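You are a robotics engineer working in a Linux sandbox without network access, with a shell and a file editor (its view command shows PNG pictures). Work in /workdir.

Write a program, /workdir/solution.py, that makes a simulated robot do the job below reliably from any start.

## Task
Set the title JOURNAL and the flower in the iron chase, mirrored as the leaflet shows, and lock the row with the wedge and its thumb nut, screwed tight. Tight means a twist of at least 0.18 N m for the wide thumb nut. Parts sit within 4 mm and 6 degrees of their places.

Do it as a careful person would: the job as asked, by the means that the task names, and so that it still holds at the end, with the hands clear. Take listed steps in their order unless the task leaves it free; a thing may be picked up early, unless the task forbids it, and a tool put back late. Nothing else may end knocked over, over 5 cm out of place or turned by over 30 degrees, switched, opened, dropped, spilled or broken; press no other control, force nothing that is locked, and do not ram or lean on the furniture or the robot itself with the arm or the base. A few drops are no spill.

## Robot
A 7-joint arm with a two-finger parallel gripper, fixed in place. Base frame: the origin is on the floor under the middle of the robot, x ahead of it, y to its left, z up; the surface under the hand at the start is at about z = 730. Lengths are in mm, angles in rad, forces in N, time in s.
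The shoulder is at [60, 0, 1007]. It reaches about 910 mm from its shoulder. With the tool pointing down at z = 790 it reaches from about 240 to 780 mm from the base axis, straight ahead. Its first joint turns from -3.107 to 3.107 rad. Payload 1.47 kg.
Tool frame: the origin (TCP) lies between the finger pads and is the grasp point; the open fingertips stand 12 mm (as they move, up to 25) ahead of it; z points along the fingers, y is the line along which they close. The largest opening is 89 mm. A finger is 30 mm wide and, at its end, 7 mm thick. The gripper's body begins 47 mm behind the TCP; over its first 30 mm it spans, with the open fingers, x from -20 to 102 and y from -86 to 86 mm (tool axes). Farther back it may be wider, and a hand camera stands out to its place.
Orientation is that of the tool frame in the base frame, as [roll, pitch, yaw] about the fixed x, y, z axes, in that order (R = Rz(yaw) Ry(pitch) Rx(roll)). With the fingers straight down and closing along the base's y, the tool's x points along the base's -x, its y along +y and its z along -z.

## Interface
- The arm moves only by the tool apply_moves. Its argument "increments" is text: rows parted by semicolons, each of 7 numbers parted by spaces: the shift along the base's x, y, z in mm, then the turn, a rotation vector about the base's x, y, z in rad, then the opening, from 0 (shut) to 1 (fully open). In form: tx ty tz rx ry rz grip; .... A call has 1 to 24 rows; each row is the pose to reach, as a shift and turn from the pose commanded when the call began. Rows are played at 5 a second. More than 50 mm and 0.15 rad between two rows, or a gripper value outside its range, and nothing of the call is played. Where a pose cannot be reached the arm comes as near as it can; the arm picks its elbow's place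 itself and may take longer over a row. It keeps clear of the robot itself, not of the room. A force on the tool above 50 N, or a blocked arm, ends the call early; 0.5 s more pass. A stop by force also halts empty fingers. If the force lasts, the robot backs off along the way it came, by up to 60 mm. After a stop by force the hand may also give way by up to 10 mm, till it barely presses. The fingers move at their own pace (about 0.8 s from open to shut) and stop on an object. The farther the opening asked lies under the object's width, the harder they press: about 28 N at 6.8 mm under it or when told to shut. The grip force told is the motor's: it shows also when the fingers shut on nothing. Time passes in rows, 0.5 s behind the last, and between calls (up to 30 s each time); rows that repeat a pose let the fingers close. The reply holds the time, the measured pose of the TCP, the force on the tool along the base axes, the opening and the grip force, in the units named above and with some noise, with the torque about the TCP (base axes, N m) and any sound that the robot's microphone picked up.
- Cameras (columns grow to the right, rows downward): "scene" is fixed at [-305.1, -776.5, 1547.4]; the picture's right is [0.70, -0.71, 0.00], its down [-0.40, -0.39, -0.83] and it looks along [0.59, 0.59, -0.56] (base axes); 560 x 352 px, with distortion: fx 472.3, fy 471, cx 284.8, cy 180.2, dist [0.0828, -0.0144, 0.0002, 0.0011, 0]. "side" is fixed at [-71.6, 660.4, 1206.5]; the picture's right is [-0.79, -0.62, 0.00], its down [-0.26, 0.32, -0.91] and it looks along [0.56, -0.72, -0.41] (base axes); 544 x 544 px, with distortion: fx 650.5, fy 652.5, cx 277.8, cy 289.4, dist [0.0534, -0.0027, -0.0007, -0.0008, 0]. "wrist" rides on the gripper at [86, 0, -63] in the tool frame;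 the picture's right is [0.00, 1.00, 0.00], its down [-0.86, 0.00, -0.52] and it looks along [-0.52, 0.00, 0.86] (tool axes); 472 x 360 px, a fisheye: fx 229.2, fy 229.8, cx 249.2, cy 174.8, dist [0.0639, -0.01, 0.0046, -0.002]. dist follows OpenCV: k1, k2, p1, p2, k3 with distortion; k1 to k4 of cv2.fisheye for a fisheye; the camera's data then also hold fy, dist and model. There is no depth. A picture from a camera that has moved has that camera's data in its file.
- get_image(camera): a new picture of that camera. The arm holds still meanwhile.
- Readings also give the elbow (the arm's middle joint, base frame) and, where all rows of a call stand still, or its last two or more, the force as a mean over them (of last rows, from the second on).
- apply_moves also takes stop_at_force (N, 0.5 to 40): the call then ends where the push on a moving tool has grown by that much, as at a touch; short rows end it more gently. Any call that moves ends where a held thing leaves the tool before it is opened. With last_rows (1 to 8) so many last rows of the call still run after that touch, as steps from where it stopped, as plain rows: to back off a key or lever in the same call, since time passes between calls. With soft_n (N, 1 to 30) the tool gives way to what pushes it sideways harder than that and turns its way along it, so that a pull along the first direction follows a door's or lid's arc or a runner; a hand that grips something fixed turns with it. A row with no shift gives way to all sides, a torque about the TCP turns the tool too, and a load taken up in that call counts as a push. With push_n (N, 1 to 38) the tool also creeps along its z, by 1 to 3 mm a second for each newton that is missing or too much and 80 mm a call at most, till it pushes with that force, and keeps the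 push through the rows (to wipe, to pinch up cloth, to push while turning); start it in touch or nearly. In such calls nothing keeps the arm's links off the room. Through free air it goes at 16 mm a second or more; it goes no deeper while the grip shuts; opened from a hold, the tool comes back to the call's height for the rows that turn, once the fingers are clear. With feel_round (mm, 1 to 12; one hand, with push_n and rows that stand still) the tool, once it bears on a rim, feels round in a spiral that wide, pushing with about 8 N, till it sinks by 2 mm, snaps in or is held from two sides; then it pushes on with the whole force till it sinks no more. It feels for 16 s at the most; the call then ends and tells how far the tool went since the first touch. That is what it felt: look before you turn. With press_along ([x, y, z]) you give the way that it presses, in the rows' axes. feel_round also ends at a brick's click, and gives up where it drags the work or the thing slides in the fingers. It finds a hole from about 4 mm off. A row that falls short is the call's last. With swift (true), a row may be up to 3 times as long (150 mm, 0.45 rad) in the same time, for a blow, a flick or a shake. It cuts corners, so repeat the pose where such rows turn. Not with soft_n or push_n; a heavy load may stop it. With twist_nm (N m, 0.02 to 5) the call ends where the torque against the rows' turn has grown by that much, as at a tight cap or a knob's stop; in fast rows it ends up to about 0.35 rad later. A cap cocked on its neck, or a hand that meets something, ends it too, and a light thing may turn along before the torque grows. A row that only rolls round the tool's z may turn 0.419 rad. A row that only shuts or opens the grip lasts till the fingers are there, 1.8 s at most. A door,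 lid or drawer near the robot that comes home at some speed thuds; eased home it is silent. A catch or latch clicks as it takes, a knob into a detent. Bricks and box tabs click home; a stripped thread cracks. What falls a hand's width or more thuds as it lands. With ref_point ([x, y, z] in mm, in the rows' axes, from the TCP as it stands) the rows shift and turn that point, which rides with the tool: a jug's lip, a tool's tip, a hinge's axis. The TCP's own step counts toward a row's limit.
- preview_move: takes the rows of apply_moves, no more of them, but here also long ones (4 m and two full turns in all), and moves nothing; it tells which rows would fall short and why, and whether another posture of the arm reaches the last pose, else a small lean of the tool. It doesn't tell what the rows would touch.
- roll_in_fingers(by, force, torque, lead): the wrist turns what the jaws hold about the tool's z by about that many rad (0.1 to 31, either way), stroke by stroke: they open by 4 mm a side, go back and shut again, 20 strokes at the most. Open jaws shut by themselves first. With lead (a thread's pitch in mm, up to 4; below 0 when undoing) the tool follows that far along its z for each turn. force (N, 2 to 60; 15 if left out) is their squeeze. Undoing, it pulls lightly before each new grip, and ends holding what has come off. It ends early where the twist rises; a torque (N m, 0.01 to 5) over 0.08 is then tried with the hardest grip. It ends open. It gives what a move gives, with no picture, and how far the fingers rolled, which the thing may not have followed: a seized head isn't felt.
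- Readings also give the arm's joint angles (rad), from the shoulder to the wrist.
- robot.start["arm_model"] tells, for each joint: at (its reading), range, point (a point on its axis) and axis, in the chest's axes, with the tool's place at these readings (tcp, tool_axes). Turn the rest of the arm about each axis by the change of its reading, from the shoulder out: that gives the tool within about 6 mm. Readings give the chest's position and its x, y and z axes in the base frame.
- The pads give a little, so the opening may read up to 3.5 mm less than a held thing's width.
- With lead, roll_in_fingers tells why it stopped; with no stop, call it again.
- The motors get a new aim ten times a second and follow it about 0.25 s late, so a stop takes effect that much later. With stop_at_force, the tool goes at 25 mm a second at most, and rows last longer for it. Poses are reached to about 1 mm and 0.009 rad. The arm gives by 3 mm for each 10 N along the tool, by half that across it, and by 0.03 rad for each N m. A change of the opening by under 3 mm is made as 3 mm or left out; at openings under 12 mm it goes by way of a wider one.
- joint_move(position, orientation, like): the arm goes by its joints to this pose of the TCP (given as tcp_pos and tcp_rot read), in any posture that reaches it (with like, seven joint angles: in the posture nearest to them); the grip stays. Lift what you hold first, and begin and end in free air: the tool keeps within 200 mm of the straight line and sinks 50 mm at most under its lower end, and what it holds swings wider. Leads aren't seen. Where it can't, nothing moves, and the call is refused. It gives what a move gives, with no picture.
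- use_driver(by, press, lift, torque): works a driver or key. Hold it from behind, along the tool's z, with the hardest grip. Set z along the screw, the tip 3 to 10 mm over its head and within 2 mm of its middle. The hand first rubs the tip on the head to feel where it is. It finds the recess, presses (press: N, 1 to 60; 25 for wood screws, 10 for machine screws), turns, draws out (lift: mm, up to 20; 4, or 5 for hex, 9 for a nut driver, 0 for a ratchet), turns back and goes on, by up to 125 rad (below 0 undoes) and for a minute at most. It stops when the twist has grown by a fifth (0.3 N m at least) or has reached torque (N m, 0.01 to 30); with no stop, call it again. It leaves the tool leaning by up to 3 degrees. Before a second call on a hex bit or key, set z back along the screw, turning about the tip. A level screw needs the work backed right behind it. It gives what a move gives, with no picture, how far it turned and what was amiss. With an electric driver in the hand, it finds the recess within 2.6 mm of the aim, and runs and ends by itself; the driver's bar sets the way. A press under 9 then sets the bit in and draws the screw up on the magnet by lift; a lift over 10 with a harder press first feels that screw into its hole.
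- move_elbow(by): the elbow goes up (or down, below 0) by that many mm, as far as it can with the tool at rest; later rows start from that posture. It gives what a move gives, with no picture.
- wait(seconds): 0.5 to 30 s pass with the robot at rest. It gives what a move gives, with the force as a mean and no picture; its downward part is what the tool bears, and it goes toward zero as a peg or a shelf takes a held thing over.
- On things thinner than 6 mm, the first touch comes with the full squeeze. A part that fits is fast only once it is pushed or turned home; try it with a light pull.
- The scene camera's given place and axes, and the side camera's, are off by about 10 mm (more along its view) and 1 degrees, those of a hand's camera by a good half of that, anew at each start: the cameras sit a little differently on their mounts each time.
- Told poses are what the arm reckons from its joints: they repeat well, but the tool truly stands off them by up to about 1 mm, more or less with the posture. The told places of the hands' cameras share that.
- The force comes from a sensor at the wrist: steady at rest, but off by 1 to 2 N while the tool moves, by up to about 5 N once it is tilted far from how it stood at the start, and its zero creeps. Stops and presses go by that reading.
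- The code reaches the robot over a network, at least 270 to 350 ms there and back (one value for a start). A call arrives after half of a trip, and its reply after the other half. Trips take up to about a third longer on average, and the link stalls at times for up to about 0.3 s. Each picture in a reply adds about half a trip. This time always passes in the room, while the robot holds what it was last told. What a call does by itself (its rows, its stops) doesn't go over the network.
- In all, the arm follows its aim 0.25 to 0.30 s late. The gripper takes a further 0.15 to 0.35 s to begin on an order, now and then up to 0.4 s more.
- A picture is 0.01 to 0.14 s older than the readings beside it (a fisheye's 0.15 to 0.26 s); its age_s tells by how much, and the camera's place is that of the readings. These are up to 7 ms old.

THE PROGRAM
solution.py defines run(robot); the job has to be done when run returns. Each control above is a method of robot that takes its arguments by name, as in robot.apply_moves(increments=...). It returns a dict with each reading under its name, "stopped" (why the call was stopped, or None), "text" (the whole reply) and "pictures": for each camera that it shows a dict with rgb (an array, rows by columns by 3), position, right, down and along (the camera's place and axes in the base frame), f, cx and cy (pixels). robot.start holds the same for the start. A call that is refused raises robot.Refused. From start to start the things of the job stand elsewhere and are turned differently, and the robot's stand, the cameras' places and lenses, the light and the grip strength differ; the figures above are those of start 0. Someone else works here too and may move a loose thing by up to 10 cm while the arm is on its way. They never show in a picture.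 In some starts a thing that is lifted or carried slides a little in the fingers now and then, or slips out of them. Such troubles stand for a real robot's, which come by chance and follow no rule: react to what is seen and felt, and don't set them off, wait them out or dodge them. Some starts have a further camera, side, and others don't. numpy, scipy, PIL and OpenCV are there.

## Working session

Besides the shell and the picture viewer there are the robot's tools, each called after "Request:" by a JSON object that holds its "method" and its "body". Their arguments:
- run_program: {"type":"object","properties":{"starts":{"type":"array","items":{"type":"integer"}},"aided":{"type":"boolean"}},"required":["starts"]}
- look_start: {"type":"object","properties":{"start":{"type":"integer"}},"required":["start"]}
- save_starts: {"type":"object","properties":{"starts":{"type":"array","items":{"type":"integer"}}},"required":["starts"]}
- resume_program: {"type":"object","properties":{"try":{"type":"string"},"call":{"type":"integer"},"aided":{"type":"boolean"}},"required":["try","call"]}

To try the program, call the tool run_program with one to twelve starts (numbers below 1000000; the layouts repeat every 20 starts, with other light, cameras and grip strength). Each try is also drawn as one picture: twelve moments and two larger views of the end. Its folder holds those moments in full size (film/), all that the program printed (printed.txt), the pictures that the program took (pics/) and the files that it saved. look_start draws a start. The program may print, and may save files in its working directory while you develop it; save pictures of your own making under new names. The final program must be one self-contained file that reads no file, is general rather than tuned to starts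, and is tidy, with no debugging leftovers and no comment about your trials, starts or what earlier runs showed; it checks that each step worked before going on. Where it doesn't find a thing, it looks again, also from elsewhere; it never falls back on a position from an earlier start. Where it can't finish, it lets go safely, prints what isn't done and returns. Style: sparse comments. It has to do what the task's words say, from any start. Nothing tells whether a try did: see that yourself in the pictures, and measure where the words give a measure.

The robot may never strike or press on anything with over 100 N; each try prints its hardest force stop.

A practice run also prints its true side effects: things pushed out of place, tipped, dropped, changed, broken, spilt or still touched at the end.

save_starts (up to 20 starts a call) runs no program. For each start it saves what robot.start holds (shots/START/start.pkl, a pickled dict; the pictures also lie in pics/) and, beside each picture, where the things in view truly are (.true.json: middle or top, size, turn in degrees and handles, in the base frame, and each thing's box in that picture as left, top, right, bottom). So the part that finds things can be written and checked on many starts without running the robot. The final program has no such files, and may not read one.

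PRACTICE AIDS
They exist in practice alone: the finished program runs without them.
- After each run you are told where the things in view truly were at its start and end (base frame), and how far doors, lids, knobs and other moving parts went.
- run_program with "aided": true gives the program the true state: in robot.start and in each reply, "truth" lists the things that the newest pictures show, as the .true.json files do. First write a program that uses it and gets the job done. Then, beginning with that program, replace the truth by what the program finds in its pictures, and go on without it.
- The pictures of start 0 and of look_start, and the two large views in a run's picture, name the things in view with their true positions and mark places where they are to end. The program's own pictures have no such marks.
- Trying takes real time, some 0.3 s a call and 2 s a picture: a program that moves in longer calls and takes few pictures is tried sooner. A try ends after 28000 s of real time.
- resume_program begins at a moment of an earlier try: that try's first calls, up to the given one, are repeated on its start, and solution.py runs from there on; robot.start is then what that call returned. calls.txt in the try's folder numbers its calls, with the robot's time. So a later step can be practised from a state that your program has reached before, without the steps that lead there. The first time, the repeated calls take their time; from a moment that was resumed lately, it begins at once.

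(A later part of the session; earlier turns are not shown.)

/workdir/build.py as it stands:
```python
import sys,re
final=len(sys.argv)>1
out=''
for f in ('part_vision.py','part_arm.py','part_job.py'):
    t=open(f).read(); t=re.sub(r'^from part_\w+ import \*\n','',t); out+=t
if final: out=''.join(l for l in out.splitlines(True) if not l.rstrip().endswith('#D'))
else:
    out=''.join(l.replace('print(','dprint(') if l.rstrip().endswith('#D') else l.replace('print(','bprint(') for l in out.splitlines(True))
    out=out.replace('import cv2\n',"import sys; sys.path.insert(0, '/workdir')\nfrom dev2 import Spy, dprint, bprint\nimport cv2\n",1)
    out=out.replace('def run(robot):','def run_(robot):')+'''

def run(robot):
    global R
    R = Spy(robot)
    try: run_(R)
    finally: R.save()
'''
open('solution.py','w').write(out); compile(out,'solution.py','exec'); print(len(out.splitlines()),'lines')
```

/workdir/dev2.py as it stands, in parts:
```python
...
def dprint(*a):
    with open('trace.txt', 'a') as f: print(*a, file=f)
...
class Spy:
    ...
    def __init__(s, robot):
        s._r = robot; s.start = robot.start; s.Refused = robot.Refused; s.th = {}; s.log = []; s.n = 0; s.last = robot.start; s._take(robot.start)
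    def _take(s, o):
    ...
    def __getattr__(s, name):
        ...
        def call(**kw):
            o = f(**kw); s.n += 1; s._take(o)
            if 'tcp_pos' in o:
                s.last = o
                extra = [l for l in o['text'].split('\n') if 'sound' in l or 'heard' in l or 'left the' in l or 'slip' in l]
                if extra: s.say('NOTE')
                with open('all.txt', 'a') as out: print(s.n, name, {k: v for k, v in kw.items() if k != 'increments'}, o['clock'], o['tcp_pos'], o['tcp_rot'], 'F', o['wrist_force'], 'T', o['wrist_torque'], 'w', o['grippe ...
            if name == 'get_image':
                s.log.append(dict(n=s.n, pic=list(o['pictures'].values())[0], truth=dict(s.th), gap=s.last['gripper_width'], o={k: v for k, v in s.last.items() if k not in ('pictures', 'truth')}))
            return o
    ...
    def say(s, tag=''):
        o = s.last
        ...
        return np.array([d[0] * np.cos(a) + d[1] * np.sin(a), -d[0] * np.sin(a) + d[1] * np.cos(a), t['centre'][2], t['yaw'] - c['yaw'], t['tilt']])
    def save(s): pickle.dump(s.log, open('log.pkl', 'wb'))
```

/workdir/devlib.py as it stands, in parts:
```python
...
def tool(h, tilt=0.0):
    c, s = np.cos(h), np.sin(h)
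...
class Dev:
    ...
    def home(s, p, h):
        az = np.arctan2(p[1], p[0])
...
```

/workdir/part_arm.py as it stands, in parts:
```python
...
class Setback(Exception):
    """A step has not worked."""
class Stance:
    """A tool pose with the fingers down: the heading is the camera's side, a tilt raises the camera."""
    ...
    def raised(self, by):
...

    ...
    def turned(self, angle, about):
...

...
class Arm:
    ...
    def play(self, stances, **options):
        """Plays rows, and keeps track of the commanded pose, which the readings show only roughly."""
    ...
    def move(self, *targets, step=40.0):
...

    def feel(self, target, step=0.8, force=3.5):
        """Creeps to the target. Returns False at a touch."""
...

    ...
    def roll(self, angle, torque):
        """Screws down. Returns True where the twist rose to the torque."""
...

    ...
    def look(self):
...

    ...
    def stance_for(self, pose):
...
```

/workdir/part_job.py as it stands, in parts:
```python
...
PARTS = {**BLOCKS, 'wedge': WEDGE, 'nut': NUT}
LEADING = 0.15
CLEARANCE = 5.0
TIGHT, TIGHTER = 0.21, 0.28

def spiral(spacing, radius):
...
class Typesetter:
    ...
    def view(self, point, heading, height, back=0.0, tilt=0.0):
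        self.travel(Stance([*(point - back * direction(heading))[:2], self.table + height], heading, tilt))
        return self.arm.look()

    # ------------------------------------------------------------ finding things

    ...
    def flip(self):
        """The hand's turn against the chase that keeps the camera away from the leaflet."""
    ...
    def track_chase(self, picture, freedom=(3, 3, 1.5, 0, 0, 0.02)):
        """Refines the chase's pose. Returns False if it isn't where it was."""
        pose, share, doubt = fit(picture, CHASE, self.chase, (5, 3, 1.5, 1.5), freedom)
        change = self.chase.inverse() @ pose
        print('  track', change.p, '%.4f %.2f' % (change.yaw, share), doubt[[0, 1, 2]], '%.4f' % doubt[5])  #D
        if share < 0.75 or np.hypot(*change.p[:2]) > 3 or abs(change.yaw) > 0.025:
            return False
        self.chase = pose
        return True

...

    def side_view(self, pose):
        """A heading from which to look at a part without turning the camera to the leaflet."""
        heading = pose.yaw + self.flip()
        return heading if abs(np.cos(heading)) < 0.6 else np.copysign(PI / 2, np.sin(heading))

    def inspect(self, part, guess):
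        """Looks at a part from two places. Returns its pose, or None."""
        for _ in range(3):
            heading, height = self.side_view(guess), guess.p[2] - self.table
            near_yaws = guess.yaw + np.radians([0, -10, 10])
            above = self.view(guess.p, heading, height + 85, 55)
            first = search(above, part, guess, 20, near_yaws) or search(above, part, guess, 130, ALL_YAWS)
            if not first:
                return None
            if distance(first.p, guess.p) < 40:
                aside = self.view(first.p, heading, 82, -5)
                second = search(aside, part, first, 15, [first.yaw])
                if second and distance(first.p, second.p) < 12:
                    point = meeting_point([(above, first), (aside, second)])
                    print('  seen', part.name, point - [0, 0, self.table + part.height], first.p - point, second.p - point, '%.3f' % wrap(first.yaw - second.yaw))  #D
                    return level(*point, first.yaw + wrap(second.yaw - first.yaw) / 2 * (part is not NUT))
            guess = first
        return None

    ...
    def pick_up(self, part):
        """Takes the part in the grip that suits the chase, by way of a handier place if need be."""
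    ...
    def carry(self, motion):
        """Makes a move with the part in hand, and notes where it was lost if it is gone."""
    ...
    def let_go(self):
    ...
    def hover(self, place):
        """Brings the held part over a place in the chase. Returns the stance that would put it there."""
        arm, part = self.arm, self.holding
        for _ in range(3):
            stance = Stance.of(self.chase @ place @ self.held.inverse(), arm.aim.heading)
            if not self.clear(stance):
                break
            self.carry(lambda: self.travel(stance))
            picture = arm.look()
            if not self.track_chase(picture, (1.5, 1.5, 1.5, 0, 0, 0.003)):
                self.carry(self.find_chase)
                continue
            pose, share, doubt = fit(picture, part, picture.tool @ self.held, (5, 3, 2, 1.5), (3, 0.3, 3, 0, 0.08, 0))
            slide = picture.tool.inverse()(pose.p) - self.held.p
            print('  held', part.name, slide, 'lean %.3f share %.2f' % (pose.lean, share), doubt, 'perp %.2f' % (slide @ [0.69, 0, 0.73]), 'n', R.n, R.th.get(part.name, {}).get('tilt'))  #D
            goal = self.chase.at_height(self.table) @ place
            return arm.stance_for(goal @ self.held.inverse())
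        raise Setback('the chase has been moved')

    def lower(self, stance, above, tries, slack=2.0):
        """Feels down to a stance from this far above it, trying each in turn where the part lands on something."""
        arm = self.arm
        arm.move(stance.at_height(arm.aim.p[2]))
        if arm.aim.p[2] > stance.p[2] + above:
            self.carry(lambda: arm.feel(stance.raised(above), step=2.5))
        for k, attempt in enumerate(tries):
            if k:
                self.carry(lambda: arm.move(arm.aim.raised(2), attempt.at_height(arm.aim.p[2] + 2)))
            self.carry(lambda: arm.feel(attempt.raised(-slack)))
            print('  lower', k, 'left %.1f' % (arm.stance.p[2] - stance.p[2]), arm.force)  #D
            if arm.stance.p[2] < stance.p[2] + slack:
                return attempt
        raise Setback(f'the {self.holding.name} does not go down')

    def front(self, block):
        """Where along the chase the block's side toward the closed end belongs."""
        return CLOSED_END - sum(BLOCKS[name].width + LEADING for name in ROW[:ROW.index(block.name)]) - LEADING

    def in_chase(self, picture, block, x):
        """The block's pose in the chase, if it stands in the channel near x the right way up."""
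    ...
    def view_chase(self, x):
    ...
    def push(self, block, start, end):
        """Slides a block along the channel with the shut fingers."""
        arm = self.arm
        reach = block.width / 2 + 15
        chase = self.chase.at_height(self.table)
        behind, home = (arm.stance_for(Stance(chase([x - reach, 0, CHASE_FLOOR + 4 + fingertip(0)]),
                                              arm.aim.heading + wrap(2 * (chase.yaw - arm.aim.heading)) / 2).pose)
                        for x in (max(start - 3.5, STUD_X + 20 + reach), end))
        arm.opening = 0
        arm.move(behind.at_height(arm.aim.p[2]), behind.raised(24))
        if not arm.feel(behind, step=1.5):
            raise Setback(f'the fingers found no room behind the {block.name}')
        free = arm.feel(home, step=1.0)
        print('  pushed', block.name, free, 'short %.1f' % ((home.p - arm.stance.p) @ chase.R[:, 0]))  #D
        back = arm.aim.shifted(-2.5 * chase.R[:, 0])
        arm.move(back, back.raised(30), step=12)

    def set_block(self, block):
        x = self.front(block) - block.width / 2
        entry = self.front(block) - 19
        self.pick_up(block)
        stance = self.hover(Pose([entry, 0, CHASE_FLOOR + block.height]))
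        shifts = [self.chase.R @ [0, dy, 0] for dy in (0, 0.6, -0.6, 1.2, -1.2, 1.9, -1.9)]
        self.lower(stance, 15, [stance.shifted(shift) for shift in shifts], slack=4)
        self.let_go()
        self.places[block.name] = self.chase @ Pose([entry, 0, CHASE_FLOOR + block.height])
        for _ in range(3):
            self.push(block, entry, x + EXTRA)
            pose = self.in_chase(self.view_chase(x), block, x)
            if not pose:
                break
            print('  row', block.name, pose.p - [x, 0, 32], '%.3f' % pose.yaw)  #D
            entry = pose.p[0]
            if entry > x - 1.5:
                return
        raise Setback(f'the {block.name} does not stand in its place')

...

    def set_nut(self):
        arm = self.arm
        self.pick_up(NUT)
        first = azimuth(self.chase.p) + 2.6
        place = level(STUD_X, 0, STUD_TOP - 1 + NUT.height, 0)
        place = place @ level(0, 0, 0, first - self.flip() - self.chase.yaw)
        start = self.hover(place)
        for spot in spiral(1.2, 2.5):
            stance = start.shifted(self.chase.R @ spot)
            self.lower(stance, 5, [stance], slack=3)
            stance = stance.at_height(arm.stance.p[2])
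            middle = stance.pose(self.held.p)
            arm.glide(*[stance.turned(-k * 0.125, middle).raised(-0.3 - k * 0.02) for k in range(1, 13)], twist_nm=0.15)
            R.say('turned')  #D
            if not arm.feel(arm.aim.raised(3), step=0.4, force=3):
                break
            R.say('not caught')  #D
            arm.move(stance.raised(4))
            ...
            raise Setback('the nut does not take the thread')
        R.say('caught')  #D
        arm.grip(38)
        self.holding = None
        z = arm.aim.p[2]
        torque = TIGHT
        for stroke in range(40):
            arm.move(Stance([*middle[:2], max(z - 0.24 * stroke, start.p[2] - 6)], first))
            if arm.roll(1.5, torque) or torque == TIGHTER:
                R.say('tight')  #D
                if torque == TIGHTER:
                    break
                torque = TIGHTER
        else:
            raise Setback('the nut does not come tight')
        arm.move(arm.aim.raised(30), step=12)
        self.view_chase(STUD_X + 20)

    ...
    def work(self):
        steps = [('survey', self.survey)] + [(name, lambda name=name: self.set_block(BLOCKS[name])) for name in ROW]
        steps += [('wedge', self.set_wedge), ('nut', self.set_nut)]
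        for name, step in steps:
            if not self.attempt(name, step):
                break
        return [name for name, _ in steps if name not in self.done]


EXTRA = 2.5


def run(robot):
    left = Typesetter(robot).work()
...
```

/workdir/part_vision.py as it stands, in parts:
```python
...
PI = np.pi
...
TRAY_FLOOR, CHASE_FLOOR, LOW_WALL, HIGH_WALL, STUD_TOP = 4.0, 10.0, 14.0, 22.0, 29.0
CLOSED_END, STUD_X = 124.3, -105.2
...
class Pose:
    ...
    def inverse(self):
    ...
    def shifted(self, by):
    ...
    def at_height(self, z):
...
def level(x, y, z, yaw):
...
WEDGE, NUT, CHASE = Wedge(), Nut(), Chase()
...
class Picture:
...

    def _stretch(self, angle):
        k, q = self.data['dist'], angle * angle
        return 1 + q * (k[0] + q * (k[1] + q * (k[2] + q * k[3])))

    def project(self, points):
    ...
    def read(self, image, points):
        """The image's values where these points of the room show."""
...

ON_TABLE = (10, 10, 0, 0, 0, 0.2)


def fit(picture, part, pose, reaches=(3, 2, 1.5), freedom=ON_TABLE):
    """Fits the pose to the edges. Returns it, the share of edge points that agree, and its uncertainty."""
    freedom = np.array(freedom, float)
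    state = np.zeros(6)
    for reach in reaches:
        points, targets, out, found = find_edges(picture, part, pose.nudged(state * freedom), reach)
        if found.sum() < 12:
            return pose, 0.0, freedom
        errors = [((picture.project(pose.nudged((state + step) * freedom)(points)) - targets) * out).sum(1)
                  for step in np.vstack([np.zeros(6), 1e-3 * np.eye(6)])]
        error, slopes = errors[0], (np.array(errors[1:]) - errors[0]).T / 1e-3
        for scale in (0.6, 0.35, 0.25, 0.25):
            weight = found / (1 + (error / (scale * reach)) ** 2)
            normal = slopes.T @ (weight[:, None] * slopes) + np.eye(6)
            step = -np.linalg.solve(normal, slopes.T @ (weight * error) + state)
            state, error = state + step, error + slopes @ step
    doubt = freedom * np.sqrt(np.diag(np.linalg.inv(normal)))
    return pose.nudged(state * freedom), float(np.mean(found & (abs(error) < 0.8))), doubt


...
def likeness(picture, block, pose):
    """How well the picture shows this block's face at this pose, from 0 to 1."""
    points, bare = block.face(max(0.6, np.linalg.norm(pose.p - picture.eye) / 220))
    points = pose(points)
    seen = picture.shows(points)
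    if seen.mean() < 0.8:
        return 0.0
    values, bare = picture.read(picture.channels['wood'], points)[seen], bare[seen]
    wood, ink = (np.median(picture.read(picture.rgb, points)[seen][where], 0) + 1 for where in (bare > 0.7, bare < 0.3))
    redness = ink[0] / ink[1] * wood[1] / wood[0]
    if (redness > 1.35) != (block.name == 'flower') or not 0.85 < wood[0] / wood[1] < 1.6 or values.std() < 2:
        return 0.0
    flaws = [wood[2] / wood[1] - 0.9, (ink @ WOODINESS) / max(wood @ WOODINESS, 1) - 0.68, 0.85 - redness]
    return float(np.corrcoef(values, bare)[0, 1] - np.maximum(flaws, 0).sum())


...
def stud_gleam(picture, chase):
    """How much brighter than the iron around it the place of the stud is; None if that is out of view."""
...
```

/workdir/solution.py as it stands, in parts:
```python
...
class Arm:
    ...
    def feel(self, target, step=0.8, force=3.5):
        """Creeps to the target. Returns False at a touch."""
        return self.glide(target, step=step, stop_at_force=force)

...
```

```bash
cd /workdir; python3 - <<'EOF'
s=open('part_vision.py').read()
s=s.replace('''    def _stretch(self, angle):''','''    def cover(self, part, pose):
        """Counts the pixels of a held part as hidden."""
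        x0, x1 = (-18.5, 42.5) if part is WEDGE else (-part.width / 2, part.width / 2)
        corners = [[x, y, z] for x in (x0 - 2, x1 + 2) for y in (-16.5, 16.5) for z in (2, -part.height - 3)]
        cv2.fillConvexPoly(self.usable, cv2.convexHull(np.round(self.project(pose(corners))).astype(np.int32)), 0)

    def _stretch(self, angle):''')
s=s.replace('''    values, bare = picture.read(picture.channels['wood'], points)[seen], bare[seen]
''','''    values, bare = picture.read(picture.channels['wood'], points)[seen], bare[seen]
    if bare.min() > 0.3:
        return 0.0
''')
s=s.replace("wood, ink = (np.median(picture.read(picture.rgb, points)[seen][where], 0) + 1 for where in (bare > 0.7, bare < 0.3))",
"wood, ink = (np.median(picture.read(picture.rgb, points)[seen][where], 0) + 1 for where in (bare > 0.7, bare <= 0.3))")
s=s.replace("ON_TABLE = (10, 10, 0, 0, 0, 0.2)\n\n\n","").replace("freedom=ON_TABLE","freedom=(10, 10, 0, 0, 0, 0.2)")
open('part_vision.py','w').write(s)

s=open('part_job.py').read()
def sub(a,b,new):
    global s
    i=s.index(a); j=s.index(b,i); s=s[:i]+new+s[j:]
s=s.replace("LEADING = 0.15\nCLEARANCE = 5.0\n","LEADING = 0.12\n").replace("EXTRA = 2.5\n\n\n","")
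sub("        if share < 0.75 or np.hypot","    def side_view",'''        if share > 0.75:
            self.chase = pose
        return share > 0.75 and np.hypot(*change.p[:2]) < 3 and abs(change.yaw) < 0.025

    def find_chase(self, known=True):
        for height in (160, 160, 160, 160, 230, 230, 160, 160):
            picture = self.view(self.chase.p, self.chase.yaw + self.flip(), height, -25)
            if known and self.track_chase(picture):
                return
            score, rough = find_chase([picture], [*self.chase.p[:2], self.table + 18], 140)
            if score < 0.35:
                continue
            results = []
            for end in (0, PI):
                guess = level(*rough.p[:2], self.table, rough.yaw + end)
                pose, share, _ = fit(picture, CHASE, guess, (8, 5, 3, 1.5, 1.5), (8, 8, 1.5, 0, 0, 0.05))
                gleam = min(stud_gleam(picture, pose) or 1, 2.5)
                results.append((share + 0.2 * gleam + 0.4 * known * np.cos(pose.yaw - self.chase.yaw), share, pose))
            print('chase', round(score, 2), [(round(r[0], 2), round(r[1], 2), r[2].p, round(np.degrees(r[2].yaw), 1)) for r in results])  #D
            _, share, self.chase = max(results, key=lambda result: result[0])
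            known = known or share > 0.85
        raise Setback('the chase is not to be found')

''')
s=s.replace('''        return self.arm.look()

    # ------------------------------------------------------------ finding''','''        picture = self.arm.look()
        if self.holding:
            picture.cover(self.holding, picture.tool @ self.held)
        return picture

    # ------------------------------------------------------------ finding''')
s=s.replace('''                    return level(*point, first.yaw''','''                    for floor in (0, TRAY_FLOOR, CHASE_FLOOR):
                        if abs(point[2] - part.height - self.table - floor) < 1.6:
                            point[2] = self.table + floor + part.height
                    return level(*point, first.yaw''')
sub("            picture = arm.look()\n            if not self.track_chase(picture, (1.5","    def front(",'''            picture = arm.look()
            pose, share, doubt = fit(picture, part, picture.tool @ self.held, (7, 4, 2, 1.5), (0, 0, 4, 0, 0, 0))
            slide = picture.tool.inverse()(pose.p) - self.held.p
            print('  held', part.name, slide, 'lean %.3f share %.2f' % (pose.lean, share), doubt, 'n', R.n, R.th.get(part.name, {}).get('tilt'))  #D
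            if share > 0.45 and slide[2] > 1.5:
                self.held = self.held.shifted(slide)
            picture.cover(part, picture.tool @ self.held)
            if self.track_chase(picture, (1.5, 1.5, 1.5, 0, 0, 0.003)):
                return arm.stance_for(self.chase.at_height(self.table) @ place @ self.held.inverse())
            self.carry(self.find_chase)
        raise Setback('the chase has been moved')

    def lower(self, stance, above, shifts, slack):
        """Feels down to a stance from this far above it, with each shift in turn while the part lands too high."""
        arm = self.arm
        arm.move(stance.at_height(arm.aim.p[2]))
        if arm.aim.p[2] > stance.p[2] + above:
            self.carry(lambda: arm.feel(stance.raised(above), step=2.5))
        for k, shift in enumerate(shifts):
            attempt = stance.shifted(self.chase.R @ shift)
            if k:
                self.carry(lambda: arm.move(arm.aim.raised(2), attempt.at_height(arm.aim.p[2] + 2)))
            self.carry(lambda: arm.feel(attempt.raised(-3)))
            print('  lower', k, 'left %.1f' % (arm.stance.p[2] - stance.p[2]), arm.force)  #D
            if arm.stance.p[2] < stance.p[2] + slack:
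                return attempt
        raise Setback(f'the {self.holding.name} does not go down')

''')
s=s.replace('''        back = arm.aim.shifted(-2.5 * chase.R[:, 0])
        arm.move(back, back.raised(30), step=12)
''','''        back = Stance(arm.stance.p - 4 * chase.R[:, 0], home.heading)
        arm.move(back)
        arm.move(back.raised(30), step=12)
''')
sub("        shifts = [self.chase.R @ [0, dy, 0]","    def set_nut",'''        self.lower(stance, 17, [[0, dy, 0] for dy in (0, 0.6, -0.6, 1.2, -1.2, 1.9, -1.9)], slack=6)
        self.let_go()
        self.places[block.name] = self.chase @ Pose([entry, 0, CHASE_FLOOR + block.height])
        for extra in (0.2, 1.0, 1.5):
            self.push(block, entry, x + extra)
            pose = self.in_chase(self.view_chase(x), block, x)
            if not pose:
                break
            print('  row', block.name, pose.p - [x, 0, 32], '%.3f' % pose.yaw)  #D
            entry = pose.p[0]
            if entry > x - 1.0:
                return
        raise Setback(f'the {block.name} does not stand in its place')

    def set_wedge(self):
        arm = self.arm
        self.pick_up(WEDGE)
        seat = self.hover(Pose([STUD_X + 0.2, 0, CHASE_FLOOR + WEDGE.height]))
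        seat = self.lower(seat.raised(14), 12, spiral(1.2, 3.3), slack=1).raised(-14)
        self.carry(lambda: arm.feel(seat.raised(-3)))
        hole = seat.pose(self.held.p)
        for _ in range(4):
            print('  wedge left %.1f' % (arm.stance.p[2] - seat.p[2]), arm.force)  #D
            if arm.stance.p[2] < seat.p[2] + 1.2:
                break
            phases = np.arange(1, 25) * PI / 12
            wiggle = [seat.at_height(arm.aim.p[2]).turned(0.018 * np.sin(4 * phase), hole).shifted(
                self.chase.R @ [1.2 * np.sin(phase), 1.6 * np.sin(2 * phase), 0]) for phase in phases]
            self.carry(lambda: arm.play(wiggle, push_n=4))
        else:
            raise Setback('the wedge does not go down between the walls')
        self.let_go()
        self.view_chase(STUD_X + 20)

''')
s=s.replace("self.lower(stance, 5, [stance], slack=3)","self.lower(stance, 6, [np.zeros(3)], slack=4)")
s=s.replace('''            if arm.roll(1.5, torque) or torque == TIGHTER:
''','''            reached = arm.roll(1.5, torque)
            if stroke > 20: R.say('roll')  #D
            if reached or torque == TIGHTER:
''')
s=s.replace('''        for name, step in steps:
            if not self.attempt''','''        for name, step in steps:
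            if name in self.done: continue  #D
            R.checkpoint(self, name)  #D
            if not self.attempt''')
open('part_job.py','w').write(s)

s=open('dev2.py').read()
s=s.replace("    def save(s):",'''    def checkpoint(s, job, name):
        P = lambda p: None if p is None else (p.p, p.R)
        s.points = getattr(s, 'points', {})
        s.points[name] = dict(n=s.n, table=job.table, places={k: P(v) for k, v in job.places.items()}, homes={k: P(v) for k, v in job.homes.items()},
            chase=P(job.chase), rear=job.rear, done=list(job.done), correction=job.arm.correction, bias=getattr(job.arm, 'bias', None))
        dprint('== STEP', name, 'n', s.n)
        pickle.dump(s.points, open('points.pkl', 'wb'))
    def restore(s, job, Pose, run, name):
        d = pickle.load(open(f'/workdir/runs/{run}/points.pkl', 'rb'))[name]
        job.table, job.rear, job.done, job.chase = d['table'], d['rear'], d['done'], Pose(*d['chase'])
        job.places = {k: Pose(*v) for k, v in d['places'].items()}; job.homes = {k: Pose(*v) for k, v in d['homes'].items()}
        job.arm.correction, job.arm.bias = d['correction'], d['bias']
    def save(s):''')
open('dev2.py','w').write(s)
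EOF
python3 build.py
```

```text
1145 lines
```

Request:
{"method": "run_program", "body": {"starts": [4,11,12,13,14,15], "aided": true}}

```text
start 4: the program crashed; ended at 0 s after 0 calls; force stops 0; side effects: none; picture: runs/020_start4/film.png
truly, at the start (base frame, mm): iron type chase middle [594.0, -52.0, 744.0], turned 95.0 degrees; letter j block middle [573.0, -428.0, 746.0], turned -86.0 degrees; letter o block middle [626.0, 165.0, 746.0], turned -91.0 degrees; letter u block middle [431.0, -316.0, 746.0], turned -87.0 degrees; letter r block middle [621.0, 281.0, 746.0], turned -89.0 degrees; letter n block middle [571.0, -312.0, 746.0], turned -85.0 degrees; letter a block middle [501.0, -314.0, 746.0], turned -86.0 degrees; letter l block middle [551.0, 278.0, 746.0], turned -91.0 degrees; flower ornament block middle [557.0, 162.0, 746.0], turned -85.0 degrees; dark wooden wedge middle [483.0, 233.0, 740.0], turned -87.0 degrees; wide thumb nut middle [433.0, -414.0, 739.0], turned -89.0 degrees; red type tray middle [502.0, -372.0, 734.0], turned -89.0 degrees; letter t block middle [572.0, -370.0, 746.0], turned -85.0 degrees; letter k block middle [503.0, -430.0, 746.0], turned -86.0 degrees; typesetting leaflet middle [812.0, -154.0, 863.0], turned -94.0 degrees
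truly, at the end (base frame, mm): iron type chase middle [594.0, -52.0, 744.0], turned 95.0 degrees; letter j block middle [573.0, -428.0, 746.0], turned -86.0 degrees; letter o block middle [626.0, 165.0, 746.0], turned -91.0 degrees; letter u block middle [431.0, -316.0, 746.0], turned -87.0 degrees; letter r block middle [621.0, 281.0, 746.0], turned -89.0 degrees; letter n block middle [571.0, -312.0, 746.0], turned -85.0 degrees; letter a block middle [501.0, -314.0, 746.0], turned -86.0 degrees; letter l block middle [551.0, 278.0, 746.0], turned -91.0 degrees; flower ornament block middle [557.0, 162.0, 746.0], turned -85.0 degrees; dark wooden wedge middle [483.0, 233.0, 740.0], turned -87.0 degrees; wide thumb nut middle [433.0, -414.0, 739.0], turned -89.0 degrees; red type tray middle [502.0, -372.0, 734.0], turned -89.0 degrees; letter t block middle [572.0, -370.0, 746.0], turned -85.0 degrees; letter k block middle [503.0, -430.0, 746.0], turned -86.0 degrees; typesetting leaflet middle [812.0, -154.0, 863.0], turned -94.0 degrees
Traceback (most recent call last):
  File "solution.py", line 1144, in run
    try: run_(R)
         ~~~~^^^
  File "solution.py", line 1137, in run_
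    left = Typesetter(robot).work()
  File "solution.py", line 1130, in work
    R.checkpoint(self, name)  #D
    ~~~~~~~~~~~~^^^^^^^^^^^^
  File "/workdir/dev2.py", line 39, in checkpoint
    s.points[name] = dict(n=s.n, table=job.table, places={k: P(v) for k, v in job.places.items()}, homes={k: P(v) for k, v in job.homes.items()},
    ~~~~~~~~^^^^^^
TypeError: 'function' object does not support item assignment

start 11: the program crashed; ended at 0 s after 0 calls; force stops 0; side effects: none; picture: runs/020_start11/film.png
truly, at the start (base frame, mm): iron type chase middle [463.0, -137.0, 744.0], turned 56.0 degrees; letter j block middle [500.0, -472.0, 746.0], turned -91.0 degrees; letter o block middle [481.0, 85.0, 746.0], turned -101.0 degrees; letter u block middle [368.0, -347.0, 746.0], turned -92.0 degrees; letter r block middle [495.0, 200.0, 746.0], turned -99.0 degrees; letter n block middle [508.0, -356.0, 746.0], turned -90.0 degrees; letter a block middle [438.0, -351.0, 746.0], turned -91.0 degrees; letter l block middle [425.0, 208.0, 746.0], turned -101.0 degrees; flower ornament block middle [412.0, 93.0, 746.0], turned -95.0 degrees; dark wooden wedge middle [351.0, 176.0, 740.0], turned -97.0 degrees; wide thumb nut middle [362.0, -445.0, 739.0], turned -94.0 degrees; green type tray middle [418.0, 151.0, 734.0], turned -97.0 degrees; letter e block middle [488.0, 143.0, 746.0], turned -99.0 degrees
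truly, at the end (base frame, mm): iron type chase middle [463.0, -137.0, 744.0], turned 56.0 degrees; letter j block middle [500.0, -472.0, 746.0], turned -91.0 degrees; letter o block middle [481.0, 85.0, 746.0], turned -101.0 degrees; letter u block middle [368.0, -347.0, 746.0], turned -92.0 degrees; letter r block middle [495.0, 200.0, 746.0], turned -99.0 degrees; letter n block middle [508.0, -356.0, 746.0], turned -90.0 degrees; letter a block middle [438.0, -351.0, 746.0], turned -91.0 degrees; letter l block middle [425.0, 208.0, 746.0], turned -101.0 degrees; flower ornament block middle [412.0, 93.0, 746.0], turned -95.0 degrees; dark wooden wedge middle [351.0, 176.0, 740.0], turned -97.0 degrees; wide thumb nut middle [362.0, -445.0, 739.0], turned -94.0 degrees; green type tray middle [418.0, 151.0, 734.0], turned -97.0 degrees; letter e block middle [488.0, 143.0, 746.0], turned -99.0 degrees
Traceback (most recent call last):
  File "solution.py", line 1144, in run
    try: run_(R)
         ~~~~^^^
  File "solution.py", line 1137, in run_
    left = Typesetter(robot).work()
  File "solution.py", line 1130, in work
    R.checkpoint(self, name)  #D
    ~~~~~~~~~~~~^^^^^^^^^^^^
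  File "/workdir/dev2.py", line 39, in checkpoint
    s.points[name] = dict(n=s.n, table=job.table, places={k: P(v) for k, v in job.places.items()}, homes={k: P(v) for k, v in job.homes.items()},
    ~~~~~~~~^^^^^^
TypeError: 'function' object does not support item assignment

start 12: the program crashed; ended at 0 s after 0 calls; force stops 0; side effects: none; picture: runs/020_start12/film.png
truly, at the start (base frame, mm): iron type chase middle [612.0, -107.0, 744.0], turned 157.0 degrees; letter j block middle [658.0, -486.0, 746.0], turned -83.0 degrees; letter o block middle [678.0, 118.0, 746.0], turned -85.0 degrees; letter u block middle [510.0, -379.0, 746.0], turned -84.0 degrees; letter r block middle [660.0, 232.0, 746.0], turned -83.0 degrees; letter n block middle [650.0, -370.0, 746.0], turned -82.0 degrees; letter a block middle [580.0, -375.0, 746.0], turned -83.0 degrees; letter l block middle [591.0, 222.0, 746.0], turned -85.0 degrees; flower ornament block middle [609.0, 107.0, 746.0], turned -79.0 degrees; dark wooden wedge middle [528.0, 171.0, 740.0], turned -81.0 degrees; wide thumb nut middle [517.0, -478.0, 739.0], turned -86.0 degrees; green type tray middle [600.0, 165.0, 734.0], turned -81.0 degrees; letter e block middle [669.0, 175.0, 746.0], turned -83.0 degrees
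truly, at the end (base frame, mm): iron type chase middle [612.0, -107.0, 744.0], turned 157.0 degrees; letter j block middle [658.0, -486.0, 746.0], turned -83.0 degrees; letter o block middle [678.0, 118.0, 746.0], turned -85.0 degrees; letter u block middle [510.0, -379.0, 746.0], turned -84.0 degrees; letter r block middle [660.0, 232.0, 746.0], turned -83.0 degrees; letter n block middle [650.0, -370.0, 746.0], turned -82.0 degrees; letter a block middle [580.0, -375.0, 746.0], turned -83.0 degrees; letter l block middle [591.0, 222.0, 746.0], turned -85.0 degrees; flower ornament block middle [609.0, 107.0, 746.0], turned -79.0 degrees; dark wooden wedge middle [528.0, 171.0, 740.0], turned -81.0 degrees; wide thumb nut middle [517.0, -478.0, 739.0], turned -86.0 degrees; green type tray middle [600.0, 165.0, 734.0], turned -81.0 degrees; letter e block middle [669.0, 175.0, 746.0], turned -83.0 degrees
Traceback (most recent call last):
  File "solution.py", line 1144, in run
    try: run_(R)
         ~~~~^^^
  File "solution.py", line 1137, in run_
    left = Typesetter(robot).work()
  File "solution.py", line 1130, in work
    R.checkpoint(self, name)  #D
    ~~~~~~~~~~~~^^^^^^^^^^^^
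  File "/workdir/dev2.py", line 39, in checkpoint
    s.points[name] = dict(n=s.n, table=job.table, places={k: P(v) for k, v in job.places.items()}, homes={k: P(v) for k, v in job.homes.items()},
    ~~~~~~~~^^^^^^
TypeError: 'function' object does not support item assignment

start 13: the program crashed; ended at 0 s after 0 calls; force stops 0; side effects: none; picture: runs/020_start13/film.png
truly, at the start (base frame, mm): iron type chase middle [589.0, -83.0, 744.0], turned -14.0 degrees; letter j block middle [669.0, -406.0, 746.0], turned -92.0 degrees; letter o block middle [675.0, 165.0, 746.0], turned -74.0 degrees; letter u block middle [541.0, -277.0, 746.0], turned -93.0 degrees; letter r block middle [636.0, 274.0, 746.0], turned -72.0 degrees; letter n block middle [680.0, -290.0, 746.0], turned -91.0 degrees; letter a block middle [610.0, -284.0, 746.0], turned -92.0 degrees; letter l block middle [570.0, 251.0, 746.0], turned -74.0 degrees; flower ornament block middle [609.0, 141.0, 746.0], turned -68.0 degrees; dark wooden wedge middle [518.0, 188.0, 740.0], turned -70.0 degrees; wide thumb nut middle [531.0, -375.0, 739.0], turned -95.0 degrees; green type tray middle [590.0, 196.0, 734.0], turned -70.0 degrees; letter e block middle [655.0, 220.0, 746.0], turned -72.0 degrees
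truly, at the end (base frame, mm): iron type chase middle [589.0, -83.0, 744.0], turned -14.0 degrees; letter j block middle [669.0, -406.0, 746.0], turned -92.0 degrees; letter o block middle [675.0, 165.0, 746.0], turned -74.0 degrees; letter u block middle [541.0, -277.0, 746.0], turned -93.0 degrees; letter r block middle [636.0, 274.0, 746.0], turned -72.0 degrees; letter n block middle [680.0, -290.0, 746.0], turned -91.0 degrees; letter a block middle [610.0, -284.0, 746.0], turned -92.0 degrees; letter l block middle [570.0, 251.0, 746.0], turned -74.0 degrees; flower ornament block middle [609.0, 141.0, 746.0], turned -68.0 degrees; dark wooden wedge middle [518.0, 188.0, 740.0], turned -70.0 degrees; wide thumb nut middle [531.0, -375.0, 739.0], turned -95.0 degrees; green type tray middle [590.0, 196.0, 734.0], turned -70.0 degrees; letter e block middle [655.0, 220.0, 746.0], turned -72.0 degrees
Traceback (most recent call last):
  File "solution.py", line 1144, in run
    try: run_(R)
         ~~~~^^^
  File "solution.py", line 1137, in run_
    left = Typesetter(robot).work()
  File "solution.py", line 1130, in work
    R.checkpoint(self, name)  #D
    ~~~~~~~~~~~~^^^^^^^^^^^^
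  File "/workdir/dev2.py", line 39, in checkpoint
    s.points[name] = dict(n=s.n, table=job.table, places={k: P(v) for k, v in job.places.items()}, homes={k: P(v) for k, v in job.homes.items()},
    ~~~~~~~~^^^^^^
TypeError: 'function' object does not support item assignment

start 14: the program crashed; ended at 0 s after 0 calls; force stops 0; side effects: none; picture: runs/020_start14/film.png
truly, at the start (base frame, mm): iron type chase middle [459.0, -78.0, 744.0], turned 158.0 degrees; letter j block middle [536.0, -378.0, 746.0], turned -78.0 degrees; letter o block middle [511.0, 173.0, 746.0], turned -71.0 degrees; letter u block middle [380.0, -285.0, 746.0], turned -79.0 degrees; letter r block middle [466.0, 280.0, 746.0], turned -69.0 degrees; letter n block middle [518.0, -264.0, 746.0], turned -77.0 degrees; letter a block middle [449.0, -274.0, 746.0], turned -78.0 degrees; letter l block middle [401.0, 252.0, 746.0], turned -71.0 degrees; flower ornament block middle [447.0, 146.0, 746.0], turned -65.0 degrees; dark wooden wedge middle [353.0, 187.0, 740.0], turned -67.0 degrees; wide thumb nut middle [395.0, -383.0, 739.0], turned -81.0 degrees; letter e block middle [489.0, 226.0, 746.0], turned -69.0 degrees; green type tray middle [424.0, 199.0, 734.0], turned -67.0 degrees; typesetting leaflet middle [721.0, -46.0, 863.0], turned -89.0 degrees
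truly, at the end (base frame, mm): iron type chase middle [459.0, -78.0, 744.0], turned 158.0 degrees; letter j block middle [536.0, -378.0, 746.0], turned -78.0 degrees; letter o block middle [511.0, 173.0, 746.0], turned -71.0 degrees; letter u block middle [380.0, -285.0, 746.0], turned -79.0 degrees; letter r block middle [466.0, 280.0, 746.0], turned -69.0 degrees; letter n block middle [518.0, -264.0, 746.0], turned -77.0 degrees; letter a block middle [449.0, -274.0, 746.0], turned -78.0 degrees; letter l block middle [401.0, 252.0, 746.0], turned -71.0 degrees; flower ornament block middle [447.0, 146.0, 746.0], turned -65.0 degrees; dark wooden wedge middle [353.0, 187.0, 740.0], turned -67.0 degrees; wide thumb nut middle [395.0, -383.0, 739.0], turned -81.0 degrees; letter e block middle [489.0, 226.0, 746.0], turned -69.0 degrees; green type tray middle [424.0, 199.0, 734.0], turned -67.0 degrees; typesetting leaflet middle [721.0, -46.0, 863.0], turned -89.0 degrees
Traceback (most recent call last):
  File "solution.py", line 1144, in run
    try: run_(R)
         ~~~~^^^
  File "solution.py", line 1137, in run_
    left = Typesetter(robot).work()
  File "solution.py", line 1130, in work
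    R.checkpoint(self, name)  #D
    ~~~~~~~~~~~~^^^^^^^^^^^^
  File "/workdir/dev2.py", line 39, in checkpoint
    s.points[name] = dict(n=s.n, table=job.table, places={k: P(v) for k, v in job.places.items()}, homes={k: P(v) for k, v in job.homes.items()},
    ~~~~~~~~^^^^^^
TypeError: 'function' object does not support item assignment

start 15: the program crashed; ended at 0 s after 0 calls; force stops 0; side effects: none; picture: runs/020_start15/film.png
truly, at the start (base frame, mm): iron type chase middle [502.0, -14.0, 744.0], turned 18.0 degrees; letter j block middle [551.0, -444.0, 746.0], turned -91.0 degrees; letter o block middle [550.0, 195.0, 746.0], turned -102.0 degrees; letter u block middle [420.0, -318.0, 746.0], turned -92.0 degrees; letter r block middle [567.0, 310.0, 746.0], turned -100.0 degrees; letter n block middle [560.0, -328.0, 746.0], turned -90.0 degrees; letter a block middle [490.0, -323.0, 746.0], turned -91.0 degrees; letter l block middle [497.0, 320.0, 746.0], turned -102.0 degrees; flower ornament block middle [481.0, 205.0, 746.0], turned -96.0 degrees; dark wooden wedge middle [422.0, 289.0, 740.0], turned -98.0 degrees; wide thumb nut middle [413.0, -416.0, 739.0], turned -94.0 degrees; letter k block middle [481.0, -438.0, 746.0], turned -91.0 degrees; red type tray middle [486.0, -381.0, 734.0], turned -94.0 degrees; letter t block middle [555.0, -386.0, 746.0], turned -90.0 degrees; folded blue t-shirt middle [465.0, -635.0, 761.0], turned -89.0 degrees; folded blue t-shirt middle [475.0, -630.0, 740.0], turned -91.0 degrees
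truly, at the end (base frame, mm): iron type chase middle [502.0, -14.0, 744.0], turned 18.0 degrees; letter j block middle [551.0, -444.0, 746.0], turned -91.0 degrees; letter o block middle [550.0, 195.0, 746.0], turned -102.0 degrees; letter u block middle [420.0, -318.0, 746.0], turned -92.0 degrees; letter r block middle [567.0, 310.0, 746.0], turned -100.0 degrees; letter n block middle [560.0, -328.0, 746.0], turned -90.0 degrees; letter a block middle [490.0, -323.0, 746.0], turned -91.0 degrees; letter l block middle [497.0, 320.0, 746.0], turned -102.0 degrees; flower ornament block middle [481.0, 205.0, 746.0], turned -96.0 degrees; dark wooden wedge middle [422.0, 289.0, 740.0], turned -98.0 degrees; wide thumb nut middle [413.0, -416.0, 739.0], turned -94.0 degrees; letter k block middle [481.0, -438.0, 746.0], turned -91.0 degrees; red type tray middle [486.0, -381.0, 734.0], turned -94.0 degrees; letter t block middle [555.0, -386.0, 746.0], turned -90.0 degrees; folded blue t-shirt middle [465.0, -635.0, 761.0], turned -89.0 degrees; folded blue t-shirt middle [475.0, -630.0, 740.0], turned -91.0 degrees
Traceback (most recent call last):
  File "solution.py", line 1144, in run
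    try: run_(R)
         ~~~~^^^
  File "solution.py", line 1137, in run_
    left = Typesetter(robot).work()
  File "solution.py", line 1130, in work
    R.checkpoint(self, name)  #D
    ~~~~~~~~~~~~^^^^^^^^^^^^
  File "/workdir/dev2.py", line 39, in checkpoint
    s.points[name] = dict(n=s.n, table=job.table, places={k: P(v) for k, v in job.places.items()}, homes={k: P(v) for k, v in job.homes.items()},
    ~~~~~~~~^^^^^^
TypeError: 'function' object does not support item assignment
```

```bash
cd /workdir; sed -i "s/s._r = robot; /s._r = robot; s.points = {}; /; /s.points = getattr/d" dev2.py
cat > smoke.py <<'EOF'
"""kinematic mock with logged pictures: catches plain coding errors"""
import pickle, runpy, sys, os, numpy as np, time
from scipy.spatial.transform import Rotation as Ro
run=sys.argv[1] if len(sys.argv)>1 else '018_start6'; limit=float(sys.argv[2]) if len(sys.argv)>2 else 150
L=pickle.load(open(f'/workdir/runs/{run}/log.pkl','rb')); st=pickle.load(open(f'/workdir/shots/{int(run.split("start")[1])%20}/start.pkl','rb'))
class Stop(BaseException): pass
class Mock:
    class Refused(Exception): pass
    def __init__(s):
        s.start=st; s.p=np.array(st['tcp_pos']); s.R=Ro.from_euler('xyz',st['tcp_rot']); s.w=88.; s.t0=time.time(); s.k=0; s.rolls=0
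    def reply(s,stopped=None):
        if time.time()-s.t0>limit: raise Stop
        M=s.R.as_matrix(); j7=(np.arctan2(s.p[1],s.p[0])-np.arctan2(M[0,1],-M[1,1])+np.pi)%(2*np.pi)-np.pi
        return dict(st,tcp_pos=list(s.p.round(1)),tcp_rot=list(s.R.as_euler('xyz').round(3)),gripper_width=s.w,stopped=stopped,text='',pictures={},**{'joint angles':[0,0,0,1.9,0,1.2,j7]})
    def apply_moves(s,increments,**o):
        rows=np.array([r.split() for r in increments.split(';')],float); assert len(rows)<=24 and np.isfinite(rows).all()
        d=np.diff(np.vstack([np.zeros(7),rows]),axis=0); assert np.linalg.norm(d[:,:3],axis=1).max()<=50,'step'; assert np.linalg.norm(d[:,3:6],axis=1).max()<=.42,'turn'
        r=rows[-1]; s.p=s.p+r[:3]; s.R=Ro.from_rotvec(r[3:6])*s.R
        w=r[6]*89
        if w>0: s.w=w
        elif s.w>31: s.w=(30. if s.p[2]>761.5 else 25.7) if s.p[2]<785 and abs(r[:3]).sum()==0 else 0.
        return s.reply('force' if 'stop_at_force' in o and 0<r[2]<4 and abs(r[:2]).sum()<.1 else None)
    def joint_move(s,position,orientation,like=None): s.p=np.array(position); s.R=Ro.from_euler('xyz',orientation); return s.reply()
    def roll_in_fingers(s,**o): s.rolls+=1; s.w=38.; return s.reply('the twist at the wrist rose to the torque asked for' if s.rolls>24 else None)
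    def wait(s,seconds): return s.reply()
    def move_elbow(s,by): return s.reply()
    def get_image(s,camera):
        def cost(i):
            o=L[i]['o']; return np.linalg.norm(s.p-o['tcp_pos'])+100*(Ro.from_euler('xyz',o['tcp_rot'])*s.R.inv()).magnitude()+(abs(i-s.k-1))*.7+abs(L[i]['gap']-s.w)/3
        s.k=min(range(len(L)),key=cost); o=L[s.k]['o']
        if cost(s.k)<15: s.p=np.array(o['tcp_pos']); s.R=Ro.from_euler('xyz',o['tcp_rot'])
        return dict(pictures={'wrist':L[s.k]['pic']},text='')
os.makedirs('/tmp/smoke',exist_ok=True); os.chdir('/tmp/smoke'); os.system('rm -f trace.txt all.txt')
try: runpy.run_path('/workdir/solution.py')['run'](Mock())
except Stop: print('time limit')
EOF
python3 build.py; time python3 smoke.py; grep -c . /tmp/smoke/trace.txt; grep "STEP" /tmp/smoke/trace.txt | tr '\n' ' '; python3 -m pyflakes --version
```

```text
1145 lines
nut: the fingers missed the nut
nut: the fingers missed the nut
nut: the fingers missed the nut
nut: the fingers missed the nut
Not done: nut
109
== STEP survey n 0 == STEP J n 37 == STEP O n 62 == STEP U n 86 == STEP R n 111 == STEP N n 142 == STEP A n 167 == STEP L n 192 == STEP flower n 215 == STEP wedge n 240 == STEP nut n 260 
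real	0m44.929s
user	0m43.934s
sys	0m1.090s
python3.13: No module named pyflakes
```

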